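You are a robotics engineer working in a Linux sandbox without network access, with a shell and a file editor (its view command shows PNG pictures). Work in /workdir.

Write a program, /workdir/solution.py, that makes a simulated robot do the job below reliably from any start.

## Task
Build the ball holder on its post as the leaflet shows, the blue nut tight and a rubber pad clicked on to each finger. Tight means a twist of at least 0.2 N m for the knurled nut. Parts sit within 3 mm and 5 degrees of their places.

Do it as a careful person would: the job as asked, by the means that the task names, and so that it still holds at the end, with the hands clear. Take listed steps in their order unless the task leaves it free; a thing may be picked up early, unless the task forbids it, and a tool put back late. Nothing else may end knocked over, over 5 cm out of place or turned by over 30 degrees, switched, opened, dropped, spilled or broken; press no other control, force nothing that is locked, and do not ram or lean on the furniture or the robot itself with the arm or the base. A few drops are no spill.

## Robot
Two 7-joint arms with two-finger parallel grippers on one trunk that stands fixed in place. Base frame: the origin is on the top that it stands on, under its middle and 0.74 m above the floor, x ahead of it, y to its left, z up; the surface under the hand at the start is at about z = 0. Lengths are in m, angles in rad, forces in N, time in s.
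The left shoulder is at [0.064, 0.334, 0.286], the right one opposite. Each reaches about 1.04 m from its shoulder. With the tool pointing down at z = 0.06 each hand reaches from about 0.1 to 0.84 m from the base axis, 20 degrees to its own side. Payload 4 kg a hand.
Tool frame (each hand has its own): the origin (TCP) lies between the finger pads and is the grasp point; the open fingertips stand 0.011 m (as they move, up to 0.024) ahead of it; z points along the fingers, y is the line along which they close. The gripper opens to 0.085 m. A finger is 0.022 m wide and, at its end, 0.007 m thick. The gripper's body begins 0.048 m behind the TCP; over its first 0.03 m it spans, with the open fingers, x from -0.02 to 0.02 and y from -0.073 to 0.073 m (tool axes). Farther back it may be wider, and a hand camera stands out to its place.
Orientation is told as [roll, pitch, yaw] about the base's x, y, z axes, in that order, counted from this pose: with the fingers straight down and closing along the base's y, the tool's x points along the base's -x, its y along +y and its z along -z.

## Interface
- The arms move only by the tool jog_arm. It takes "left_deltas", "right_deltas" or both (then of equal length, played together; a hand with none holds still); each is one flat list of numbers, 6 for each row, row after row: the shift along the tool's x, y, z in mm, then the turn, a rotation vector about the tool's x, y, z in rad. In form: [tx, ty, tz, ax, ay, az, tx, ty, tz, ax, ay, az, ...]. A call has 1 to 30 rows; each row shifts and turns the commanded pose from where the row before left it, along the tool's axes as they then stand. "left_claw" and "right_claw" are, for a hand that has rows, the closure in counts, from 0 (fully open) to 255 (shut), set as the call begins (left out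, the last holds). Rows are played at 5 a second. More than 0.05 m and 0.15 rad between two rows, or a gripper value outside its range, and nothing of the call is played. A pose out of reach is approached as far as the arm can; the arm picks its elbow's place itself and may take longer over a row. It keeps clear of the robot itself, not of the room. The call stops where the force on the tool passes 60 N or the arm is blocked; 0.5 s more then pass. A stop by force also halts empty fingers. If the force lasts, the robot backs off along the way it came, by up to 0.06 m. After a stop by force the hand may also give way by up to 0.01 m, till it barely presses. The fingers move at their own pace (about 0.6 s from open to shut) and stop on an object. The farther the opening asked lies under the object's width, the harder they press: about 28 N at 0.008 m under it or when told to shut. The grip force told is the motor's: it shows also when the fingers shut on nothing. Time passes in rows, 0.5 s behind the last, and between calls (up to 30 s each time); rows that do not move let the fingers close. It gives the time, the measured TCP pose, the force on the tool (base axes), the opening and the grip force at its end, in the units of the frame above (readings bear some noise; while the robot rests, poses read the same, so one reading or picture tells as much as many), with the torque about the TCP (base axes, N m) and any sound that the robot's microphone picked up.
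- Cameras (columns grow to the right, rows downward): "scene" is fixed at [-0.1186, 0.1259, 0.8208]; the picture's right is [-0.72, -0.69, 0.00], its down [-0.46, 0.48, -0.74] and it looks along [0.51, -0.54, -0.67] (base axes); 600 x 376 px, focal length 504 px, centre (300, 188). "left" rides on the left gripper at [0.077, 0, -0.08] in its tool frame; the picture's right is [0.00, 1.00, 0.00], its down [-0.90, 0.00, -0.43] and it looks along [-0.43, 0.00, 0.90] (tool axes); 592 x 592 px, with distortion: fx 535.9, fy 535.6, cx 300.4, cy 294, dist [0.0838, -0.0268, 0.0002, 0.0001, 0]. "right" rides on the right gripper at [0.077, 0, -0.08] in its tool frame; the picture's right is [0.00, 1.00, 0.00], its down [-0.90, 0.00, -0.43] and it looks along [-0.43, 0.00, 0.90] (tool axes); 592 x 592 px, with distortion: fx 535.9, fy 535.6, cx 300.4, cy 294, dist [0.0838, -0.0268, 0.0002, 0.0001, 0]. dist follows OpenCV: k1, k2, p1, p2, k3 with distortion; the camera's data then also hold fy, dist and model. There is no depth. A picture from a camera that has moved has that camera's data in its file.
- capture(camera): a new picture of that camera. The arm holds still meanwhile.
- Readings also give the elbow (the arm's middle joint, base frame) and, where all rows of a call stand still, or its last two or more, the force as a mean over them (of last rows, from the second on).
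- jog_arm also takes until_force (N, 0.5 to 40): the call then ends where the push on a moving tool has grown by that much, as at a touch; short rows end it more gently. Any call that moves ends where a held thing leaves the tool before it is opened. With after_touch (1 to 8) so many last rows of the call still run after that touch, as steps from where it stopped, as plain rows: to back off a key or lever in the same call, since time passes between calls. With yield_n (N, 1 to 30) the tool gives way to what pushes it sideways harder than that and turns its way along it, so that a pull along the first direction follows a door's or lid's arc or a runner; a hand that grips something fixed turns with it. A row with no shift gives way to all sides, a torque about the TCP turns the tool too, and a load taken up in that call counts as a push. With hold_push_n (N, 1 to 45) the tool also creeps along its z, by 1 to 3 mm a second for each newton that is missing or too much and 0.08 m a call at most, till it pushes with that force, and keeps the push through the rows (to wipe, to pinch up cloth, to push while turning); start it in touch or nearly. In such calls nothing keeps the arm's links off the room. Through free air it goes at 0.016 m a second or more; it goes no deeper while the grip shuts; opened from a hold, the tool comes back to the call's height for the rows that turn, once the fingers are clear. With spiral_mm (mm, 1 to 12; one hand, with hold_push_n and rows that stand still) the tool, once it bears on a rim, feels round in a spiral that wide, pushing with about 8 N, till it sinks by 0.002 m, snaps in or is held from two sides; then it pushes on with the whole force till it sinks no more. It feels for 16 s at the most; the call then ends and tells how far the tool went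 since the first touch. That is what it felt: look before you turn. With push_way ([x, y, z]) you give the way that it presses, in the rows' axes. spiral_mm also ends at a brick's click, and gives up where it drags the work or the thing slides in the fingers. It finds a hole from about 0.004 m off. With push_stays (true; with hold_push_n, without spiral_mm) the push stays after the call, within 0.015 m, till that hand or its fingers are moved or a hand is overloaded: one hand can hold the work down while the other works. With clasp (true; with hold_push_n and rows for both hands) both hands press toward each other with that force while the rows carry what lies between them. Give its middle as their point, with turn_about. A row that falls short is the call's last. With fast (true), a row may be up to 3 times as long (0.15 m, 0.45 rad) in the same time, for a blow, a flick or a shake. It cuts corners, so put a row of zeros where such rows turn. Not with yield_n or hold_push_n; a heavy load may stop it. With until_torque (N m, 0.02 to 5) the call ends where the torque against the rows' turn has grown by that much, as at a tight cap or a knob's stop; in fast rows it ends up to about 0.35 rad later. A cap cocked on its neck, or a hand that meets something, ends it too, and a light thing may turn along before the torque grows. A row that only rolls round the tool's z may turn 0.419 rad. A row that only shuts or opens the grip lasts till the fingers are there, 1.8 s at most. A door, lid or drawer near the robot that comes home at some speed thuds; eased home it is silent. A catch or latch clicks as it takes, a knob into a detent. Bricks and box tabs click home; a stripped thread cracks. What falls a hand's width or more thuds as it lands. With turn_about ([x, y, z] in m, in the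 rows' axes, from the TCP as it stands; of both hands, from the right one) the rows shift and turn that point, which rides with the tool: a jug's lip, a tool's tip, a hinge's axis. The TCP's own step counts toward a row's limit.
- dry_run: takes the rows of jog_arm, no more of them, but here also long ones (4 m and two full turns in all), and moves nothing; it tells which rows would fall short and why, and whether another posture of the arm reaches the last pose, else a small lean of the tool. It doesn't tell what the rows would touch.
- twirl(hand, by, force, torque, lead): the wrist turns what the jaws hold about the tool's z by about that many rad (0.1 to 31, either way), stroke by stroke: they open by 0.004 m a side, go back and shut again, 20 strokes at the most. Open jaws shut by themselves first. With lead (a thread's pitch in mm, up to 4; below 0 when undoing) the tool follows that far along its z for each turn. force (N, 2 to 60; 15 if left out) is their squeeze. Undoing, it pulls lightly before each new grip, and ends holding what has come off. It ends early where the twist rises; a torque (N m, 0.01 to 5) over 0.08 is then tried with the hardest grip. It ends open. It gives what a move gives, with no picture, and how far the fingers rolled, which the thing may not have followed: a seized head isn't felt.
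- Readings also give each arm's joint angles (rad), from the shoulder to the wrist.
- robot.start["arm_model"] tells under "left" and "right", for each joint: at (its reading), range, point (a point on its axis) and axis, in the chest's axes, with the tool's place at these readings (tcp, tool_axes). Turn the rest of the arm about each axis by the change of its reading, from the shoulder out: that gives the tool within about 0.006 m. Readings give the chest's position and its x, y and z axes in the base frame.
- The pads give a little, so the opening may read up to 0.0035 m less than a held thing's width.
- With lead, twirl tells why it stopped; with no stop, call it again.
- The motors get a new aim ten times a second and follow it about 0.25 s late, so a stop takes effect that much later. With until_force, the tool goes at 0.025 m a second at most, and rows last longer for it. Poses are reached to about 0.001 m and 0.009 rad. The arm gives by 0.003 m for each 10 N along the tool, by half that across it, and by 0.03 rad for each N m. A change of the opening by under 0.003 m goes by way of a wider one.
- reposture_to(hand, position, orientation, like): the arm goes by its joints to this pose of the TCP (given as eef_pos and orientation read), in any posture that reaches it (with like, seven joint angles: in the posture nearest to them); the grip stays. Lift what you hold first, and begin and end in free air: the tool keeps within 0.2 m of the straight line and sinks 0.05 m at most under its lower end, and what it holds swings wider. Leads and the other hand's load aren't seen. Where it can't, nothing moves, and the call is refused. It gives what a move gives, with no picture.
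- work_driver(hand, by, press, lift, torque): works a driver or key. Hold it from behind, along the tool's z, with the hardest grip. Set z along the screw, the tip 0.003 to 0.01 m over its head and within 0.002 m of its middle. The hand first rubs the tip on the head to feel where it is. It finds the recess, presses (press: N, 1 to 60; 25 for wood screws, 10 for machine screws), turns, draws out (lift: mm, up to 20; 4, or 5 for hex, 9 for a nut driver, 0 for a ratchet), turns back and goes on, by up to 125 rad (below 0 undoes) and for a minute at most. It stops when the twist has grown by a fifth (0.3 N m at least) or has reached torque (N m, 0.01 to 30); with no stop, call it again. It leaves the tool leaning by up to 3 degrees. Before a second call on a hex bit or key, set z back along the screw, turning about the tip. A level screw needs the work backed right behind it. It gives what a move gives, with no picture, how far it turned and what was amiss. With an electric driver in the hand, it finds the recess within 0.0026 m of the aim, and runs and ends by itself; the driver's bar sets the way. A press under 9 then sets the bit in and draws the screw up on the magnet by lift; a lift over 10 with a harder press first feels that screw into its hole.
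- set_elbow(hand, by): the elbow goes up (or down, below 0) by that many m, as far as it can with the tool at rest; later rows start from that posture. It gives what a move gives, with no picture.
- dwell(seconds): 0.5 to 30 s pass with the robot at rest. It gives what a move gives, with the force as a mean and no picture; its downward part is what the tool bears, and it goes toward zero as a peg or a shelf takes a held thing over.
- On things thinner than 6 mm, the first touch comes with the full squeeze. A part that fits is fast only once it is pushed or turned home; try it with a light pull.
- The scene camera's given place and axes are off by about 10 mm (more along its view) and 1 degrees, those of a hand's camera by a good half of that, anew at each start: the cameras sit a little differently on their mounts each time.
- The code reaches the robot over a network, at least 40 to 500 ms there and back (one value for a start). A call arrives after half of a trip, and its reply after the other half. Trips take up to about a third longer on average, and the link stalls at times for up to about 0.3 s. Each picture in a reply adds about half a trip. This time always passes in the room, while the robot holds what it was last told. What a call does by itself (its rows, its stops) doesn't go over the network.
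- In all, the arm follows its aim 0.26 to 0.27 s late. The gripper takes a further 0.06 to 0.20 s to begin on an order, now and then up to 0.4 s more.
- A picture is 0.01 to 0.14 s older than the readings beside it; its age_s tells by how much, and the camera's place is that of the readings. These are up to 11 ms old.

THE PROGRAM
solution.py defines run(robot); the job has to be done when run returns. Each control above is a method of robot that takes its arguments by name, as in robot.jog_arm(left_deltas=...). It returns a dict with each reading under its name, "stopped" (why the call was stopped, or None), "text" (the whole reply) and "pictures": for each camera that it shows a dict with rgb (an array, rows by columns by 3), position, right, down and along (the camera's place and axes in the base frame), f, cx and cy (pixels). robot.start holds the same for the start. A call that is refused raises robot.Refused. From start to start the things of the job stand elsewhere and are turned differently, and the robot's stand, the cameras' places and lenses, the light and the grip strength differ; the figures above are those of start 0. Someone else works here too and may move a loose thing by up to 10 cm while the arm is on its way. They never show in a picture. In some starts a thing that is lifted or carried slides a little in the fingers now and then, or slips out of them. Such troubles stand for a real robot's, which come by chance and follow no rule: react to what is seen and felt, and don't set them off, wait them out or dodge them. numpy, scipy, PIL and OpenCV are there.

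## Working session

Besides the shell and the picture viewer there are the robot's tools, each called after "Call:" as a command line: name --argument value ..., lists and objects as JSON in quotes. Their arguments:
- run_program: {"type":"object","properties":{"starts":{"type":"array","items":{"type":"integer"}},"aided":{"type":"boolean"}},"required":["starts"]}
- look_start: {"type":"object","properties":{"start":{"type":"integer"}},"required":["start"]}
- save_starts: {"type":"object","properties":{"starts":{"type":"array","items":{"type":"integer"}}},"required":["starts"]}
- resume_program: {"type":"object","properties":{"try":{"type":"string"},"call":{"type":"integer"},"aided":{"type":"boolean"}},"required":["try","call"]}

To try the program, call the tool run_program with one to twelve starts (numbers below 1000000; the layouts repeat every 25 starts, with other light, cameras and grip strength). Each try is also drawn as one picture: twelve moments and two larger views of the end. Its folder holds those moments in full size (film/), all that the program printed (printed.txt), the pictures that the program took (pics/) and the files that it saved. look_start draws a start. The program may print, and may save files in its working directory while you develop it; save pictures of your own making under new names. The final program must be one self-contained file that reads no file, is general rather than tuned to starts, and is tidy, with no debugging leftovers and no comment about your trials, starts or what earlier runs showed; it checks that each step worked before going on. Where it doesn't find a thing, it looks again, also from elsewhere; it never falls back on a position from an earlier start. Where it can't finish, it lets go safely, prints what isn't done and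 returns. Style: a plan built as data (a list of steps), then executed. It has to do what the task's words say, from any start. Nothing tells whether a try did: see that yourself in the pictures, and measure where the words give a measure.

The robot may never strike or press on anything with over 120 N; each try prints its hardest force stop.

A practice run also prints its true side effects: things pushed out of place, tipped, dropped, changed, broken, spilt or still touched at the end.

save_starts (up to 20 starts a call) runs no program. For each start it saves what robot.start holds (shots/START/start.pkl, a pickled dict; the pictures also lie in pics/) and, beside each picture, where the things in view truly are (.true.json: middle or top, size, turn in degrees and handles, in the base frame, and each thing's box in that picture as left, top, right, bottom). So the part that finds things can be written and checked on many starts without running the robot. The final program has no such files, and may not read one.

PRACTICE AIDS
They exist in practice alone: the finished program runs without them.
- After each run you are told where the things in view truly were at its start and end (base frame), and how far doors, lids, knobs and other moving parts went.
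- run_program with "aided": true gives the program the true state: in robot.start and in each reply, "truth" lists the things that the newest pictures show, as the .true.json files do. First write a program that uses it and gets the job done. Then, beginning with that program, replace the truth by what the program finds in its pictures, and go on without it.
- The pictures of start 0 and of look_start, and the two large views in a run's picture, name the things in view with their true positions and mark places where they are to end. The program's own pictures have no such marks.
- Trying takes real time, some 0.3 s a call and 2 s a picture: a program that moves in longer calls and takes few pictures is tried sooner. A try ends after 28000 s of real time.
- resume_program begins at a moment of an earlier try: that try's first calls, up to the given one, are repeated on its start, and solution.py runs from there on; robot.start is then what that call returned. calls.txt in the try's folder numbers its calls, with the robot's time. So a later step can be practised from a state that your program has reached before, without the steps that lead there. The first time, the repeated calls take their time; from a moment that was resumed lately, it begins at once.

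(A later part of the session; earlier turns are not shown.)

```bash
cd /workdir && wc -l src/*.py && cat src/g_handling.py
```

```text
  143 src/a_geometry.py
  104 src/b_arm.py
  206 src/c_parts.py
  214 src/d_vision.py
  288 src/e_hand.py
  374 src/f_cell.py
  390 src/g_handling.py
  284 src/h_steps.py
   79 src/z_plan.py
 2082 total


# ---------------------------------------------------------------- taking and placing

HOVER, RETREAT = 80.0, 40.0
LEANS, FLAT_LEANS = range(-45, 46, 15), (-70, -58, 58, 70)
HEEL_WIDTH = 10.4
FINGER_AND_HALF_HUB = 0.55
# How far a part may shift and turn between the jaws, along the tool's axes.
SLIDE = (2, 0.3, 2, 0.003, 0.1, 0.01)

# Tool poses in a part's frame and their costs, the part's width there, the play beside each open jaw,
# and how much narrower the part may get if it turns between the jaws.
Grips = namedtuple("Grips", "tools costs width play slop", defaults=(0,))
# Poses that a part may be put in, their costs, from how high it is lowered, and the ease allowed on the way.
Places = namedtuple("Places", "poses costs rise ease", defaults=(0,))

# For each round part: its width, the height where the jaws meet it, and the height of their tips.
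ROUND = {HUB.name: (58, 18, 9), DISC.name: (45, 7, 1.8), NUT.name: (27, 12, 3), PAD.name: (21, 11, 2)}


def round_grips(thing, leans=(0,)):
    """Grips across a round part from above."""
    width, height, lowest = ROUND[thing.kind.name]
    lean, yaw = grid(np.array(leans) * DEG, angles(24))
    depth = (height - lowest - 5 * np.abs(np.sin(lean))) / np.cos(lean)
    tools = shift(0, 0, height) @ rz(yaw) @ ry(lean) @ DOWN @ shift(6 * np.sign(lean), 0, depth - tip_reach(width))
    return Grips(tools, 3 * np.abs(lean), width, 6)


def tipping_grips(thing):
    """Slanting grips on a round part that has fallen over, by which it can be given a quarter turn."""
    width = ROUND[thing.kind.name][0]
    end = shift(0, 0, points_of(thing.kind)[:, 2].max()) @ rx(PI) if is_on_head(thing.pose) else np.eye(4)
    lean, yaw = grid(np.array([90, 65, 53, -37, -25, -90]) * DEG, angles(8))
    tips = shift(np.sign(lean) * (11 * np.cos(lean) + 2 - width / 2), 0, 11 * np.abs(np.sin(lean)) + 2)
    tools = end @ rz(yaw) @ tips @ ry(lean) @ DOWN @ shift(0, 0, -tip_reach(width))
    return Grips(tools, np.abs(np.abs(lean) - PI / 4), width, 6)


def low_grips(thing):
    """Grips that come in low from any side, for a round part under the holder or at the foot of an arm."""
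    width, height, lowest = ROUND[thing.kind.name]
    points = carry(thing.pose, points_of(thing.kind))
    centre = shift(*(points.min(0) + points.max(0))[:2] / 2, points[:, 2].min() + height)
    lean, yaw, bite = grid(np.array([45, 58, 70, -45]) * DEG, angles(24), [7, 3])
    edge = (height - lowest - bite * np.cos(lean)) / np.abs(np.sin(lean))
    tools = centre @ rz(yaw) @ ry(lean) @ DOWN @ shift(np.sign(lean) * (11 - edge), 0, bite - tip_reach(width))
    costs = np.where(edge > 4, np.abs(lean) + 2 * (bite < 5), np.inf)
    return Grips(inv(thing.pose) @ tools, costs, width, 6, width / 3 * lies_badly(thing))


def cross_grips(thing, axis=BELLY, width=BELLY_WIDTH, offsets=(0,), leans=LEANS):
    """Grips across a length that lies about level; offsets move the jaws along it."""
    up = (thing.pose @ axis)[2, :2]
    lean, roll, flip, offset = grid(np.array(leans) * DEG, np.array([-15, 0, 15]) * DEG, [0, PI], offsets)
    tools = (axis @ rz(np.arctan2(up[1], up[0]) + roll) @ ry(-PI / 2 - lean)
             @ shift((offset - 4 * np.sign(lean)).clip(-8, 8), 0, 5.5 - tip_reach(width)) @ rz(PI - flip))
    jaws = np.vstack([jaw_balls(width + 2), jaw_balls(width + 10)])
    short = (0.8 - clearance(carry_balls(thing.pose @ tools, jaws), [BENCH_TOP])).clip(0, 2.5)
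    tools = inv(thing.pose) @ raised(thing.pose @ tools, short)
    costs = 1.5 * np.abs(lean) + 1.5 * np.abs(roll) + 0.4 * flip + 0.3 * short + np.abs(offset) / 8
    closing = clearance(carry_balls(tools, jaws), thing.kind.solids)
    approach = backed(tools, np.arange(0, 21, 4)[:, None])
    coming = clearance(carry_balls(approach, jaw_balls(width + 10)), thing.kind.solids).min(0)
    return Grips(tools, np.where((closing > 0) & (coming > 1), costs, np.inf), width, 5)


def loose_grips(thing):
    """The ways of gripping a part that only has to be moved, the surest first."""
    if thing.kind is not FINGER:
        return [tipping_grips] if lies_badly(thing) else [partial(round_grips, leans=LEANS), low_grips]
    return [partial(cross_grips, axis=axis, width=width, offsets=(0, -8, 8), leans=leans)
            for leans in (LEANS, FLAT_LEANS)
            for axis, width in ((BELLY, BELLY_WIDTH), (TENON, 9.6), (PEG @ shift(0, 0, 4.5), 7.8))]


def contact_of(tool, opening):
    return tool @ shift(0, 0, tip_reach(opening) - 6)


def gripper_balls(grips):
    return np.vstack([BODY_BALLS, jaw_balls(grips.width), jaw_balls(grips.width + 2 * grips.play)])


def placing_ways(hand, thing, hold, grips, places, start=None):
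    tools = places.poses @ inv(hold)
    return hand.ways([raised(tools, places.rise), tools, backed(tools, RETREAT)], places.costs, gripper_balls(grips),
                     [thing], start, places.ease)


def taking_ways(hand, thing, grips, places):
    """The ways to take a thing so that it can be put in one of the places, cheapest first."""
    tools, onward, ways = thing.pose @ grips.tools, {}, []
    costs = grips.costs - 3 * is_before(hand, tools)
    for way in hand.ways([backed(tools, HOVER), tools], costs, gripper_balls(grips), [thing], ease=places.ease):
        if len(ways) >= 4 and way.cost > ways[0].cost:
            break
        if way.number not in onward:
            hold = inv(grips.tools[way.number])
            onward[way.number] = next(placing_ways(hand, thing, hold, grips, places, way.posture), None)
            if onward[way.number]:
                ways.append(way._replace(cost=way.cost + onward[way.number].cost))
    return sorted(ways, key=lambda way: way.cost)


def is_before(hand, tools):
    """Which of these tool poses lie straight ahead of the hand."""
    steps = inv(hand.tool) @ backed(tools, HOVER)
    return (norm(at(steps)) < 14) & (np.trace(steps, axis1=1, axis2=2) > 2 + 2 * np.cos(0.17))


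def take(cell, thing, grips_for, places):
    """Take a thing so that it can be put in one of the places; returns the hand."""
    looked = None
    for _ in range(5):
        grips = grips_for(thing)
        way = cheapest(taking_ways(hand, thing, grips, places) for hand in cell.workers)
        hand, tools, before = way.hand, thing.pose @ grips.tools, thing.pose
        if hand is looked and is_before(hand, tools)[way.number]:
            try:
                grasp(hand, thing, tools[way.number], grips)
            except Blocked:
                hand.dead_ends.append(way.posture)
                raise
            return hand
        hand.travel(way.posture)
        hand.jog(STILL, FULL_OPENING)
        looked = hand
        if not (thing.is_fitted or thing.is_astray):
            thing.seen_from = np.inf
            notice(cell, hand.look(), 130)
            log("take", thing.kind.name, hand.side, thing.middle, thing.seen_from, step_of(inv(before) @ thing.pose), way.cost, way.number, err(thing))
            if thing.seen_from == np.inf:
                cell.things = cell.others(thing)
                raise Setback(f"the {thing.kind.name} is not where it was")
            if abs(tilt_of(thing.pose) - tilt_of(before)) > 0.7:
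                raise Setback(f"the {thing.kind.name} lies another way up than it seemed")
    raise Setback(f"the {thing.kind.name} is seen differently each time")


def grasp(hand, thing, goal, grips):
    """Close the jaws on a thing, lift it, and check that it came along."""
    opening = grips.width + 2 * grips.play
    hand.glide(backed(goal, 50), opening)
    hand.settle(goal, until_force=GUARD)
    hand.jog(STILL, 0)
    log("grasp", thing.kind.name, hand.opening, hand.read("wrist_force"))
    if not -3.5 - grips.slop < hand.opening - grips.width < 2.5:
        hand.jog(STILL, opening)
        raise Setback(f"the jaws did not close on the {thing.kind.name}")
    off_centre = (inv(hand.tool) @ contact_of(goal, grips.width))[1, 3]
    hand.load, hand.hold = thing, shift(0, -off_centre, 0) @ inv(hand.tool) @ thing.pose
    hand.grips, hand.held_width, hand.taken_from = grips, hand.opening, thing.pose
    lift(hand, 8 if thing.kind is FINGER else 3)
    hand.glide(backed(hand.tool, 35))
    measure_hold(hand, hand.look())


def lift(hand, height):
    """Lift the load straight up, and a finger at least out of its socket.

    A tenon that sticks takes the hub along, which is felt by its weight and pushed back.
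    """
    sockets = [socket for hub in hand.cell.fitted(HUB) for socket in hub.pose @ SOCKETS if hand.load.kind is FINGER]
    sunk = max([TENON_LENGTH - apart(hand.load.pose, socket) for socket in sockets] + [0])
    goal = raised(hand.tool, max(height, sunk + 3))
    if sunk > 4:
        hand.glide(raised(hand.tool, sunk + 1), stride=5, until_force=20)
        if hand.weigh() > FINGER_AND_HALF_HUB:
            hand.press(sunk + 12, 1, 8)
            hand.cell.things.remove(release(hand))
            raise Setback("the finger sticks in the hub")
    hand.glide(goal, stride=5, until_force=20)


def measure_hold(hand, view):
    """Correct how the load lies in the jaws, if a view shows that it has slid, swung or rolled there."""
    thing, contact = hand.load, contact_of(hand.tool, hand.held_width)
    others = [t for t in hand.cell.others(thing) if t.kind is thing.kind]
    skyline = np.where(view.skyline(others) > -99, 999, view.skyline(hand.cell.fitted(HUB)))
    best = match(view, skyline, thing.kind, thing.pose, np.array(SLIDE) / 8, contact, 0.5)._replace(pose=thing.pose)
    if best.seen < 0.25 or hand.grips.width == HEEL_WIDTH or hand.grips.slop:
        log("hold unseen", best.seen)
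        return
    supports = [best.support]  # dev
    for swings, sinks in (([0, -6, 6], [0, 5]), ([0, -15, 15, -30, 30, -45, 45], [0, 8, 16])):
        swing, sink = grid(swings, sinks)
        sag = -sink[:, None] * contact[2, :3] * [1, 0, 1]
        guesses = contact @ shift(*sag.T) @ ry(swing * DEG) @ inv(contact) @ thing.pose
        slid = best_match(view, skyline, thing.kind, guesses, SLIDE, frame=contact)
        supports.append(slid.support)  # dev
        if slid.seen > 0.25 and slid.support > max(best.support + (0.03 if thing.kind is FINGER else 0.12), 0.45):
            best = slid
        if best.support > 0.5:
            break
    if hand.grips.width == BELLY_WIDTH:
        guesses = best.pose @ SPINDLE @ rz(np.array([0, -12, 12]) * DEG) @ inv(SPINDLE)
        rolled = best_match(view, skyline, FINGER, guesses, (2, 0.3, 2, 0.1, 0.1, 0.1), 2, contact)
        supports.append(rolled.support)  # dev
        if rolled.support > min(max(best.support + 0.02, 0.85), best.support + 0.3):
            best = rolled
    log("hold", thing.kind.name, supports, best.seen, step_of(inv(contact) @ best.pose @ inv(thing.pose) @ contact) * [1, 1, 1, 57, 57, 57], err(Thing(thing.kind, best.pose)))
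    if best.support < 0.3:
        raise Unrecognised(f"the {thing.kind.name} does not lie in the jaws as it was taken")
    thing.pose, hand.hold = best.pose, inv(hand.tool) @ best.pose


def bring_over(hand, places):
    """Carry the load above the best of the places; returns its number."""
    way = cheapest([chain.from_iterable(placing_ways(hand, hand.load, hand.hold, hand.grips, places._replace(ease=ease))
                                        for ease in EASES)])
    hand.travel(way.posture)
    log("carry", way.number, way.cost, hand.posture)
    return way.number


def look_at_load(hand):
    hand.jog(STILL)
    view = hand.look()
    measure_hold(hand, view)
    return view


def tool_for(hand, place, above=0.0):
    """The tool's pose that puts the load that high above a place."""
    return raised(place, above) @ inv(hand.hold)


def height_over(hand, place):
    return hand.load.pose[2, 3] - place[2, 3]


def release(hand):
    """Let go of the load and draw back."""
    thing, hand.load = hand.load, None
    hand.jog(STILL, hand.held_width + 2 * hand.grips.play + 1)
    hand.glide(backed(hand.tool, RETREAT), stride=6, until_force=GUARD)
    return thing


def is_on_edge(finger_pose):
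    """Whether a finger's plane stands upright, where it cannot be gripped firmly enough to be plugged in."""
    in_plane, across = np.abs((finger_pose @ BELLY)[2, :2])
    return across < in_plane


def is_on_head(pose):
    return pose[2, 2] < -0.7


def lies_badly(thing):
    return is_on_edge(thing.pose) if thing.kind is FINGER else tilt_of(thing.pose) > 0.5


def on_its_side(kind):
    return kind.rests[2] @ rz(angles(8))


def as_it_lies(kind, pose):
    return grounded(kind, shift(*-at(pose)) @ pose)[None]


def ways_to_lie(kind, pose):
    """The poses in which to lay down a part that was taken in that pose; one that lay badly is tipped over."""
    if kind is not FINGER:
        return on_its_side(kind) if is_on_head(pose) else np.eye(4)[None]
    if is_on_edge(pose):
        on_edge = ry(93 * DEG) @ rz(PI * ((pose @ BELLY)[2, 0] > 0)) @ inv(BELLY)
        return np.array([grounded(kind, rx(roll * DEG) @ on_edge) for roll in (-28, 28)])
    return (shift(10, 0, BELLY_RADIUS) @ ry(84.5 * DEG) @ rz(np.copysign(94 * DEG, pose[2, 1])) @ inv(BELLY))[None]


def free_places(cell, thing, lying):
    """Open spots on the bench, away from the post, where a thing can be laid down in one of these poses."""
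    post = at(cell.post.pose)
    x, y = grid(post[0] + np.arange(-180, 181, 30), post[1] + np.arange(-360, 361, 30))
    column = np.array([[0, 0, 0, 50 if thing.kind is FINGER else 25], [0, 0, 170, 80]], float)
    solids = cell.solids([thing]) + [solid for hand in cell.hands for solid in hand.column]
    room = clearance(carry_balls(shift(x, y, 0), column), solids)
    cost = np.hypot(x - thing.middle[0], y - thing.middle[1]) / 100 - room / 15
    cost[(room < 5) | (np.hypot(x - post[0], y - post[1]) < 160) | (x < 140)] = np.inf
    spots, costs = [], []
    while np.isfinite(cost.min()) and len(spots) < 16:
        spots.append(shift(x[cost.argmin()], y[cost.argmin()], 0))
        costs.append(cost.min())
        cost[np.hypot(x - spots[-1][0, 3], y - spots[-1][1, 3]) < 50] = np.inf
    lying = (rz(angles(8))[:, None] @ lying).reshape(-1, 4, 4)
    return Places((np.reshape(spots, (-1, 1, 4, 4)) @ lying).reshape(-1, 4, 4), np.repeat(costs, len(lying)), 40)


def with_drop(places):
    """The places, and the same a little higher for jaws that reach down past their load."""
    heights = np.array([0, 3, 8])
    poses = raised(places.poses, heights[:, None]).reshape(-1, 4, 4)
    return places._replace(poses=poses, costs=(places.costs + heights[:, None] / 2).ravel())


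def lay_down(hand, places):
    """Put the load down on the bench; if it lands on something, a second spot is tried."""
    thing = hand.load
    for is_last_try in (False, True):
        place = places.poses[bring_over(hand, places)]
        with suppress(Unrecognised):
            look_at_load(hand)
        if not hand.jog(hand.rows_to(tool_for(hand, place, 5), 25) + STILL, until_force=GUARD) or is_last_try:
            break
        hand.glide(raised(hand.tool, 30))
        places = places._replace(costs=np.where(apart(places.poses, place) < 90, 50, places.costs))
    hand.press(height_over(hand, place) + 20, 1, 2)
    log("relay", thing.kind.name, thing.middle, height_over(hand, place))
    release(hand)
    thing.pose, thing.is_fitted, thing.seen_from = grounded(thing.kind, place), False, np.inf
    thing.times_moved += 1
    hand.glide(backed(hand.tool, HOVER - RETREAT), FULL_OPENING, until_force=GUARD)
    notice(hand.cell, hand.look(), 130)


def can_take(cell, thing, grips_for, places):
    return any(taking_ways(hand, thing, grips_for(thing), places) for hand in cell.workers)


def moving_grips(cell, thing, spots, choices=()):
    """The surest way of gripping by which a thing can be moved to one of these open spots, if there is one."""
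    return next((grips_for for grips_for in choices or loose_grips(thing)
                 if can_take(cell, thing, grips_for, with_drop(spots))), None)


def relay(cell, thing, spots, choices=()):
    """Move a thing to one of these open spots; returns whether there was a way."""
    grips_for = moving_grips(cell, thing, spots, choices)
    if grips_for:
        lay_down(take(cell, thing, grips_for, with_drop(spots)), with_drop(spots))
    return bool(grips_for)


def handy_places(cell, thing, grips_for, places, lying=None):
    """The open spots from which a thing could be taken to one of the places."""
    lying = ways_to_lie(thing.kind, thing.pose) if lying is None else lying
    spots, grips = free_places(cell, thing, lying), grips_for(Thing(thing.kind, lying[0]))
    costs = np.full(len(spots.poses), np.inf)
    for hand in cell.workers:
        onward = [next(placing_ways(hand, thing, inv(tool), grips, places), None) for tool in grips.tools]
        onward = grips.costs + [way.cost if way else np.inf for way in onward]
        best = np.argsort(onward)[:8]
        tools = (spots.poses[:, None] @ grips.tools[best]).reshape(-1, 4, 4)
        ways = hand.ways([backed(tools, HOVER), tools], (spots.costs[:, None] + onward[best]).ravel(),
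                         gripper_balls(grips), [thing], hand.rest)
        for way in islice(ways, 600):
            costs[way.number // 8] = min(costs[way.number // 8], way.cost)
    return spots._replace(costs=costs, ease=places.ease)


def lay_better(cell, thing, ease):
    """Move a thing to an open spot.

    A fallen round part that cannot be righted as it lies is first turned about, or at least brought out.
    """
    spots = free_places(cell, thing, ways_to_lie(thing.kind, thing.pose))._replace(ease=ease)
    if relay(cell, thing, spots):
        return True
    if thing.kind is FINGER or not lies_badly(thing):
        return False
    unturned = free_places(cell, thing, as_it_lies(thing.kind, thing.pose))._replace(ease=ease)
    return (relay(cell, thing, handy_places(cell, thing, tipping_grips, with_drop(spots), on_its_side(thing.kind)))
            or relay(cell, thing, unturned, [low_grips]))


def can_fetch(cell, kind, grips_for, places):
    """Whether a loose part of a kind can be brought to one of the places, at once or by way of an open spot."""
    things = cell.loose(kind)
    return (any(can_take(cell, thing, grips_for, places) for thing in things)
            or any(moving_grips(cell, thing, handy_places(cell, thing, grips_for, places)) for thing in things))


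def fetch(cell, kind, grips_for, places):
    """Take one of the loose parts of a kind; one that cannot be taken where it lies is first moved.

    If none can be had, their places are forgotten, so that they are looked for anew.
    """
    things = sorted(cell.loose(kind), key=lambda thing: apart(thing.pose, cell.post.pose))
    for eased in (places._replace(ease=ease) for ease in EASES):
        for thing in things:
            if can_take(cell, thing, grips_for, eased):
                return take(cell, thing, grips_for, eased)
        for thing in things:
            if relay(cell, thing, handy_places(cell, thing, grips_for, eased)):
                return take(cell, thing, grips_for, eased)
    cell.things = cell.others(*things)
    raise OutOfReach(f"no {kind.name} can be brought to its place")
```

```bash
cd /workdir && cat src/f_cell.py
```

```text
# ---------------------------------------------------------------- finding things

WANTED = {STAND.name: 2, HUB.name: 1, FINGER.name: 6, DISC.name: 1, NUT.name: 1, PAD.name: 6}
LEAST_SUPPORT = 0.6
OVERVIEW = [(-130, 280), (130, 280), (130, 0), (-130, 0), (-130, -280), (130, -280)]
SECOND_LOOKS = [(0, -430), (-220, -350), (-220, -120), (0, -140), (200, -140), (200, 140), (0, 140), (-220, 120),
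                (-220, 350), (0, 400)]
SEAT_HEIGHTS = {HUB.name: COLLAR_TOP, DISC.name: DISC_SEAT, NUT.name: NUT_SEAT}
# How far a part that is built in may be shifted and turned from where it was last known.
SEAT_PLAY = {HUB.name: (0.3, 0.3, 1, 0, 0, 0.05), FINGER.name: (0.3, 0.3, 1, 0.01, 0.02, 0.04),
             DISC.name: (0.5, 0.5, 2, 0, 0, 0), NUT.name: (0.2, 0.2, 5, 0, 0, 0), PAD.name: (1, 1, 1, 0, 0, 0)}


class Cell:
    """The robot and all that is known about its bench."""

    def __init__(self, robot):
        self.robot, self.readings = robot, robot.start
        self.hands = [Hand(self, "right"), Hand(self, "left")]
        self.active = self.hands[1]
        self.workers = []
        self.things = []

    @property
    def post(self):
        return self.fitted(POST)[0]

    def fitted(self, kind):
        return [thing for thing in self.things if thing.kind is kind and thing.is_fitted]

    def loose(self, kind):
        return [thing for thing in self.things if thing.kind is kind and not thing.is_fitted]

    def others(self, *but):
        return [thing for thing in self.things if thing not in but]

    def solids(self, ignore=()):
        around = placed(SURROUNDINGS + ([] if self.fitted(LEAFLET) else ANY_LEAFLET), shift(*at(self.post.pose)))
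        return CAMERA_POLE + around + [solid for thing in self.others(*ignore) for solid in thing.solids]


def look_at(hands, target, distance, lean=0.0, yaw=None, aside=0.0):
    """Look at the target with one of the hands, as near to that lean and yaw as can be."""
    leans, sides, yaws = grid([0, 0.25, 0.5, 0.75], angles(6), angles(12))
    leans, sides, yaws = (a[(leans > 0) | (sides == 0)] for a in (leans, sides, yaws))
    cameras = shift(*target) @ rz(sides) @ ry(leans) @ rz(yaws - sides) @ DOWN @ shift(aside, abs(aside) / 2, -distance)
    costs = 6 * np.abs(leans - lean) + (0 if yaw is None else 3 * np.abs(wrapped(yaws - yaw)))
    way = cheapest(hand.ways_to(cameras @ inv(hand.mount), costs) for hand in hands)
    way.hand.travel(way.posture)
    way.hand.jog(STILL, None if way.hand.load else FULL_OPENING)
    return way.hand, way.hand.look()


def best_match(view, skyline, kind, guesses, spread, slop=4.0, frame=None):
    found = max((match(view, skyline, kind, guess, spread, frame, slop) for guess in guesses), key=lambda m: m.support)
    return match(view, skyline, kind, found.pose, spread, frame, 1.5)


def posts_in(view, centre, span):
    skyline = view.skyline()
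    found = [best_match(view, skyline, POST, guesses[:2], (5, 5, 10, 0.02, 0.02, 0.2))
             for guesses in spot(view, skyline, POST, centre, span, 0.3)]
    return sorted((m for m in found if m.support > 0.45 and norm(at(m.pose)) > 140), key=lambda m: -m.support)


def find_post(cell):
    """Find the post roughly, and give each arm a place to rest."""
    picture = cell.robot.capture(camera="scene")["pictures"]["scene"]
    found = posts_in(View(picture, told_pose(picture)), (300, -200), 550)
    for hand in cell.hands:
        found = found or posts_in(hand.look(), at(hand.tool), 450)
    if not found:
        for hand in cell.hands:
            hand.glide(shift(-40, -50 * hand.arm.sign, 30) @ hand.tool, until_force=10)
        raise Setback("the post is not in view")
    cell.things = [Thing(POST, levelled(found[0].pose, 0), True)]
    for hand in cell.hands[::-1]:
        side = cell.post.pose[1, 3] - 430 * hand.arm.sign
        side = min(side, -330) if hand.side == "right" else max(side, 330)
        x, y, yaw = grid([200, 280, 360], side + hand.arm.sign * np.array([-40, 0, 60, 250]), angles(8))
        hand.rest = cheapest([hand.ways_to(shift(x, y, 400) @ rz(yaw) @ DOWN, np.abs(y - side) / 40)]).posture
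        if hand is cell.active:
            hand.travel(hand.rest)
    log("post", at(cell.post.pose), found[0].support)


def calibrate(cell, hand):
    """Find where the hand's camera truly sits, and the post with it, from several views of the plate."""
    views, tools, sights = [], [], []
    yaw = None
    for distance, lean, aside in ((330, 0, 0), (310, 0, 85), (190, 0.25, 0), (310, 0, -85), (220, 0.5, 0), (180, 0, 0)):
        _, view = look_at([hand], at(cell.post.pose), distance, lean, yaw, aside)
        if yaw is None:
            yaw, turning = yaw_of(view.pose @ DOWN), -np.sign(hand.posture[6]) * hand.arm.sign
        yaw += 0.7 * turning
        found = posts_in(view, at(cell.post.pose), 130)
        if found:
            views.append(view)
            tools.append(hand.tool)
            sights.append(found[0])
            if len(views) == 1 and not cell.workers:
                cell.post.pose = levelled(found[0].pose, 0)
        log("calib", hand.side, distance, hand.posture, found and (at(found[0].pose), found[0].support))
    if len(views) < 4:
        raise Setback("the plate was not seen often enough")

    def plate_from(tool, numbers):
        return inv(tool @ hand.mount @ nudge(numbers[:6])) @ shift(*numbers[6:8], 0) @ cell.post.pose @ rz(numbers[8])

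    def misses(numbers):
        corners = POST.pieces[0].points
        return np.ravel([view.pixels(carry(plate_from(tool, numbers), corners)) - view.project(carry(m.pose, corners))
                         for view, tool, m in zip(views, tools, sights)])

    rough = least_squares(misses, np.zeros(9), loss="soft_l1", x_scale="jac").x
    plates = [(view, view.skyline(), POST, lambda numbers, tool=tool: plate_from(tool, rough + numbers))
              for view, tool in zip(views, tools)]
    fine, support, _ = fit_outlines(plates, (3, 3, 3, 0.01, 0.01, 0.01, 3, 3, 0.02), (5, 4, 3, 2.5, 2.5))
    numbers = rough + fine
    log("calibrated", hand.side, numbers * [1, 1, 1, 1e3, 1e3, 1e3, 1, 1, 1e3], fine[:3], support)
    if support < 0.6:
        raise Setback("the views of the plate do not agree")
    hand.mount = hand.mount @ nudge(numbers[:6])
    hand.mat = np.median([view.mat for view in views], 0)
    cell.post.pose = shift(*numbers[6:8], 0) @ cell.post.pose @ rz(numbers[8])
    log("post", at(cell.post.pose), yaw_of(cell.post.pose) / DEG)
    cell.workers.append(hand)


def calibrate_cameras(cell):
    """Calibrate each hand that can work at the post."""
    for hand in cell.hands:
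        above = raised(cell.post.pose, 150) @ rz(angles(4)) @ DOWN
        if hand not in cell.workers and (slack(hand.arm.solve(above)) > 0.15).any():
            calibrate(cell, hand)


def leaflet_in(views, post):
    """The leaflet's pose: where its white border and the bench beside it show best."""
    def rim(out):
        foot = np.c_[np.full(17, -max(out, 0)), np.linspace(-200, 200, 17), np.zeros(17)]
        sides = np.c_[np.zeros(16), np.repeat([-210 - out, 210 + out], 8), np.tile(np.linspace(10, 150, 8), 2)]
        return np.vstack([foot + max(-out, 0) * LEAFLET_FACE[:3, 2], carry(LEAFLET_FACE, sides)])

    points, signs = np.vstack([rim(-7), rim(10)]), np.repeat([1, -1], 33)
    charts = [cv2.blur(view.likeness(LEAFLET) + 1, (7, 7)) * (view.skyline() < 0) for view in views]
    best = shift(*(at(post.pose) + [250, 0, 0]))
    for dx, dy, dyaw in ((80, 180, 0.35), (10, 20, 0.05)):
        x, y, yaw = grid(np.linspace(-dx, dx, 17), np.linspace(-dy, dy, 25), np.linspace(-dyaw, dyaw, 15))
        poses = best @ shift(x, y, 0) @ rz(yaw)
        scores = sum(sample(chart, view.project(carry(poses, points))) @ signs for chart, view in zip(charts, views))
        best = poses[scores.argmax()]
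    return best if scores.max() > 25 else None


def bore_darkness(view, kind, pose):
    """How much darker than its rim a round part's bore is; 0 if none faces the camera."""
    for piece in (kind.pieces[number] for number in shown_pieces(kind, at(inv(pose) @ view.pose))):
        if piece.role == HOLE:
            rings = piece.points * np.array([[[0.5, 0.5, 1]], [[1.4, 1.4, 1]]])
            inner, outer = sample(view.tone, view.project(carry(pose, rings)))[..., 2].mean(1)
            return outer - inner
    return 0.0


def tumbled_match(view, skyline, kind, guesses, slop):
    """Fit a small round part. It lies as it was last known to, else upright, unless it is plainly seen not to."""
    def merit(m):
        return m.support + 0.5 * min(bore_darkness(view, kind, m.pose), 0.6)

    floor = guesses[0][2, 3] - grounded(kind, guesses[0])[2, 3]
    lies = shift(*Thing(kind, guesses[0]).middle[:2], floor) @ kind.rests
    usual = best_match(view, skyline, kind, guesses if len(guesses) == 1 else lies[:1], FLAT, slop)
    toward_eye = at(view.pose) - at(usual.pose)
    if usual.seen < 0.9 or toward_eye[2] < 0.8 * norm(toward_eye):
        return usual
    others = [match(view, skyline, kind, lie, FLAT, slop=slop) for lie in lies[:2 if usual.support > 0.9 else None]]
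    other = best_match(view, skyline, kind, [max(others, key=merit).pose], FLAT, 2)
    log("lie", kind.name, tilt_of(usual.pose), usual.support, merit(usual), tilt_of(other.pose), other.support, merit(other)) if merit(other) > merit(usual) - 0.05 and abs(tilt_of(usual.pose) - tilt_of(other.pose)) > 0.1 else None
    return other if other.support > 0.7 and merit(other) > merit(usual) + 0.1 else usual


def loose_match(cell, view, skyline, kind, guesses, slop):
    """Fit a part that lies about. A finger may lie any way up, with its belly on the bench or propped up."""
    if kind in (NUT, PAD):
        return tumbled_match(view, skyline, kind, guesses, slop)
    if kind is not FINGER:
        return best_match(view, skyline, kind, guesses, FLAT, slop)
    props = [solid for thing in cell.loose(STAND) + [cell.post] for solid in thing.solids]
    if len(guesses) == 1:
        guesses = guesses[0] @ SPINDLE @ rz(np.array([0, -20, 20]) * DEG) @ inv(SPINDLE)
    if clearance(carry_balls(guesses[0], balls_of(FINGER)), props) < 4:
        propped = best_match(view, skyline, kind, guesses, (5, 5, 3, 0.15, 0.15, 0.15), slop)
        if at(propped.pose @ BELLY)[2] > BELLY_RADIUS:
            return propped
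    rays = at(view.pose) - at(guesses @ BELLY)
    guesses = shift(*(rays.T * (BELLY_RADIUS - at(guesses @ BELLY)[:, 2]) / rays[:, 2])) @ guesses
    return best_match(view, skyline, kind, guesses, (5, 5, 0, 0.15, 0.15, 0.15), slop)


def sightings(cell, view, kind, known, span):
    """How the known parts of a kind show in a view, and all such parts around its middle, best first."""
    def is_plain(m):
        return m.support > (LEAST_SUPPORT if kind is not FINGER and tilt_of(m.pose) > 0.5 else 0.88)

    skyline = view.skyline(cell.others(*known))
    centre = at(view.pose) - view.pose[:3, 2] * view.pose[2, 3] / min(view.pose[2, 2], -0.5)
    found = [loose_match(cell, view, skyline, kind, thing.pose[None], 3) for thing in known]
    for guesses in spot(view, np.where(skyline > 25, skyline, 0), kind, centre, span):
        middle = Thing(kind, guesses[0]).middle
        if not any(is_plain(m) and norm(Thing(kind, m.pose).middle - middle) < 12 for m in found):
            ray = at(view.pose) - middle
            floor = sample(skyline, view.project(middle[None])[None])[0, 0].clip(0, STAND_HEIGHT) * (kind is not STAND)
            found.append(loose_match(cell, view, skyline, kind, shift(*(ray * floor / ray[2])) @ guesses, 4))
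    return found[:len(known)], sorted(found, key=lambda m: -m.support * min(m.seen + 0.2, 1))


def notice(cell, view, span=300):
    """Bring what is known about the loose parts up to date with a view."""
    for kind in (KINDS[name] for name in WANTED):
        known = [t for t in cell.loose(kind) if view.holds(view.project(t.middle[None]), -20).all()
                 and all(t is not hand.load for hand in cell.hands)]
        checks, found = sightings(cell, view, kind, known, span)
        gone = [t for t, m in zip(known, checks) if m.seen > 0.75 and m.support < LEAST_SUPPORT]
        taken = []
        for m in found:
            middle, distance = Thing(kind, m.pose).middle, apart(view.pose, m.pose) / max(m.seen, 0.01)
            if m.support < LEAST_SUPPORT or m.seen < 0.55 or any(norm(middle - other) < 19 for other in taken):
                continue
            taken.append(middle)
            same = [t for t in cell.loose(kind) if norm(t.middle - middle) < 19]
            if not same and is_on_bench(cell, middle, gone):
                same = sorted(gone, key=lambda t: norm(t.middle - middle)) or [Thing(kind, m.pose)]
                cell.things = cell.others(same[0]) + same[:1]
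                log("new", kind.name, middle, m.support, m.seen, len(gone))
            if same and (same[0] in gone or distance < 1.2 * same[0].seen_from):
                same[0].pose, same[0].seen_from = m.pose, distance
                gone = [t for t in gone if t is not same[0]]
        cell.things = cell.others(*gone)
        if gone:  # dev
            log("gone", kind.name, [t.middle for t in gone])


def is_on_bench(cell, middle, ignore):
    """Whether a sighting lies on this station's bench, and not inside something else."""
    return clearance(np.r_[middle, 0][None], cell.solids(ignore)) > 0 and abs(middle[1] - cell.post.pose[1, 3]) < 540


def missing(cell):
    counts = Counter(thing.kind.name for thing in cell.things)
    return [name for name, count in WANTED.items() if counts[name] < count]


def bench_views(cell, places, distance, lean=0.0):
    """Views of places, given from the post; places that cannot be looked at are left out."""
    for x, y in at(cell.post.pose)[:2] + np.array(places):
        with suppress(Setback):
            yield look_at(cell.workers, (max(x, 130), y, 0), distance, lean)[1]


def search(cell, places, distance, lean=0.0):
    """Look at one place after another as long as a part is missing."""
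    for place in places:
        for view in bench_views(cell, [place], distance, lean) if missing(cell) else ():
            notice(cell, view)


def survey(cell):
    """Look the bench over for the leaflet and the parts, and again from elsewhere for any that is missing."""
    views = list(bench_views(cell, OVERVIEW, 450))
    leaflet = None if cell.fitted(LEAFLET) else leaflet_in(views, cell.post)
    if leaflet is not None:
        cell.things.append(Thing(LEAFLET, leaflet, True))
    for view in views:
        notice(cell, view)
    search(cell, SECOND_LOOKS, 380, 0.25)
    log("survey", Counter(thing.kind.name for thing in cell.things))


def open_seats(cell, kind):
    """The places on the holder, as far as it is built, that still wait for a part of a kind."""
    if kind is FINGER:
        seats = [socket for hub in cell.fitted(HUB) for socket in hub.pose @ SOCKETS]
    elif kind is PAD:
        seats = [shift(*at(finger.pose @ PEG)) for finger in cell.fitted(FINGER)]
    else:
        seats = [levelled(cell.post.pose, SEAT_HEIGHTS[kind.name]) @ rz(PI / 6)] if kind.name in SEAT_HEIGHTS else []
    taken = [thing.pose for thing in cell.things if thing.kind is kind]
    return np.reshape([seat for seat in seats if all(apart(seat, pose) > 15 for pose in taken)], (-1, 4, 4))


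def seated_match(cell, view, thing):
    above = [other for other in cell.others(thing) if other.kind is not POST and other.middle[2] > thing.middle[2] - 5]
    return match(view, view.skyline(above), thing.kind, thing.pose, SEAT_PLAY[thing.kind.name], thing.pose)


def look_at_holder(cell):
    return look_at(cell.workers, at(raised(cell.post.pose, 90)), 230)[1]


def search_holder(cell):
    """See whether a missing part has come to sit in its seat; a pad there counts as loose, as no click was heard."""
    seats = [(KINDS[name], seat) for name in missing(cell) for seat in open_seats(cell, KINDS[name])]
    view = look_at_holder(cell) if seats else None
    for kind, seat in seats:
        fits = [seated_match(cell, view, Thing(kind, raised(seat, height))) for height in (0, 4, 8)]
        found = max(fits, key=lambda m: m.support)
        log("seat", kind.name, found.support, found.seen, at(found.pose) - at(seat))
        if found.support > 0.55 and found.seen > 0.35:
            cell.things.append(Thing(kind, found.pose if kind is PAD else fits[0].pose, kind is not PAD))


def cover(view, chart, poses):
    """For each pose of a finger, how much higher a chart stands just inside its outline than just outside."""
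    sections = poses[:, None] @ FINGER_SECTIONS
    across = np.cross(sections[..., :3, 2], at(sections) - at(view.pose))
    across /= norm(across)[..., None] + 1e-9
    return sum(weight * sample(chart, view.project(at(sections) + side * radii[:, None] * across)).mean(1)
               for side in (-1, 1) for weight, radii in ((1, FINGER_RADII / 2), (-0.7, FINGER_RADII + 3)))


def stray_guess(views, charts, solids, middle, lot):
    """Draw poses of a finger ever closer round the likeliest ones, from middle on; returns the best."""
    bellies = shift(*middle)[None]
    for scatter in np.geomspace(1, 0.03, 10):
        x, y, z, a, b, c = lot.normal(0, scatter, (6, 2000)) * np.array([[25], [25], [25], [1.5], [1.5], [6]])
        bellies = shift(x, y, z) @ np.resize(bellies, (2000, 4, 4)) @ rx(a) @ ry(b) @ rz(c)
        poses = bellies @ inv(BELLY)
        overlap = np.minimum(clearance(carry_balls(poses, np.c_[at(FINGER_SECTIONS), FINGER_RADII - 2]), solids), 0)
        scores = sum(cover(view, chart, poses) for view, chart in zip(views, charts)) + 0.2 * overlap
        bellies = bellies[np.argsort(-scores)[:50]]
    return bellies[0] @ inv(BELLY)


def stray_match(cell, views):
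    """Fit a finger that lies anyhow on or against the holder."""
    fingers = [thing for thing in cell.things if thing.kind is FINGER]
    charts = [cv2.blur(view.likeness(FINGER) * (view.skyline(fingers) < 0), (5, 5)) for view in views]
    skylines = [view.skyline(cell.things) for view in views]
    solids, lot, fits = cell.solids() + [BENCH_TOP], np.random.default_rng(), []
    for middle in carry(cell.post.pose, np.vstack([ring(55, 20, 6), ring(45, 70, 6)])):
        belly = stray_guess(views, charts, solids, middle, lot) @ BELLY
        sights = [(view, skyline, FINGER, lambda step, eye=inv(view.pose): eye @ belly @ nudge(step) @ inv(BELLY))
                  for view, skyline in zip(views, skylines)]
        step, support, seen = fit_outlines(sights, (4, 4, 4, 0.1, 0.1, 0.3), (8, 8, 6, 4, 3, 2.5, 2.5))
        fits.append(Match(belly @ nudge(step) @ inv(BELLY), support, seen))
    log("strays", sorted([(round(m.support, 2), round(m.seen, 2)) for m in fits])[::-1][:5])
    return max(fits, key=lambda m: m.support * min(m.seen + 0.4, 1))


def search_astray(cell):
    """Look at the holder from three sides for a missing finger that has fallen on it."""
    if FINGER.name in missing(cell):
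        target = at(raised(cell.post.pose, 45))
        found = stray_match(cell, [look_at(cell.workers, target, 280, aside=aside)[1] for aside in (0, 80, -80)])
        log("stray", found.support, found.seen, at(found.pose @ BELLY), err(Thing(FINGER, found.pose)))
        if found.support > 0.55 and found.seen > 0.35:
            cell.things.append(Thing(FINGER, found.pose, seen_from=0))


def confirm(hand, thing):
    """See that a part sits where it was built in, if need be from elsewhere; returns how it sits."""
    cell, view = hand.cell, hand.look()
    for lean in (0.25, 0.5, None):
        found = seated_match(cell, view, thing)
        log("confirm", thing.kind.name, found.support, found.seen, step_of(inv(thing.pose) @ found.pose) * [1, 1, 1, 57, 57, 57], err(Thing(thing.kind, found.pose)))
        if found.support > 0.4 and found.seen > 0.35:
            return found.pose
        if lean:
            _, view = look_at(cell.workers, thing.middle, 200, lean)
    cell.things.remove(thing)
    raise Setback(f"the {thing.kind.name} does not sit in its place")
```

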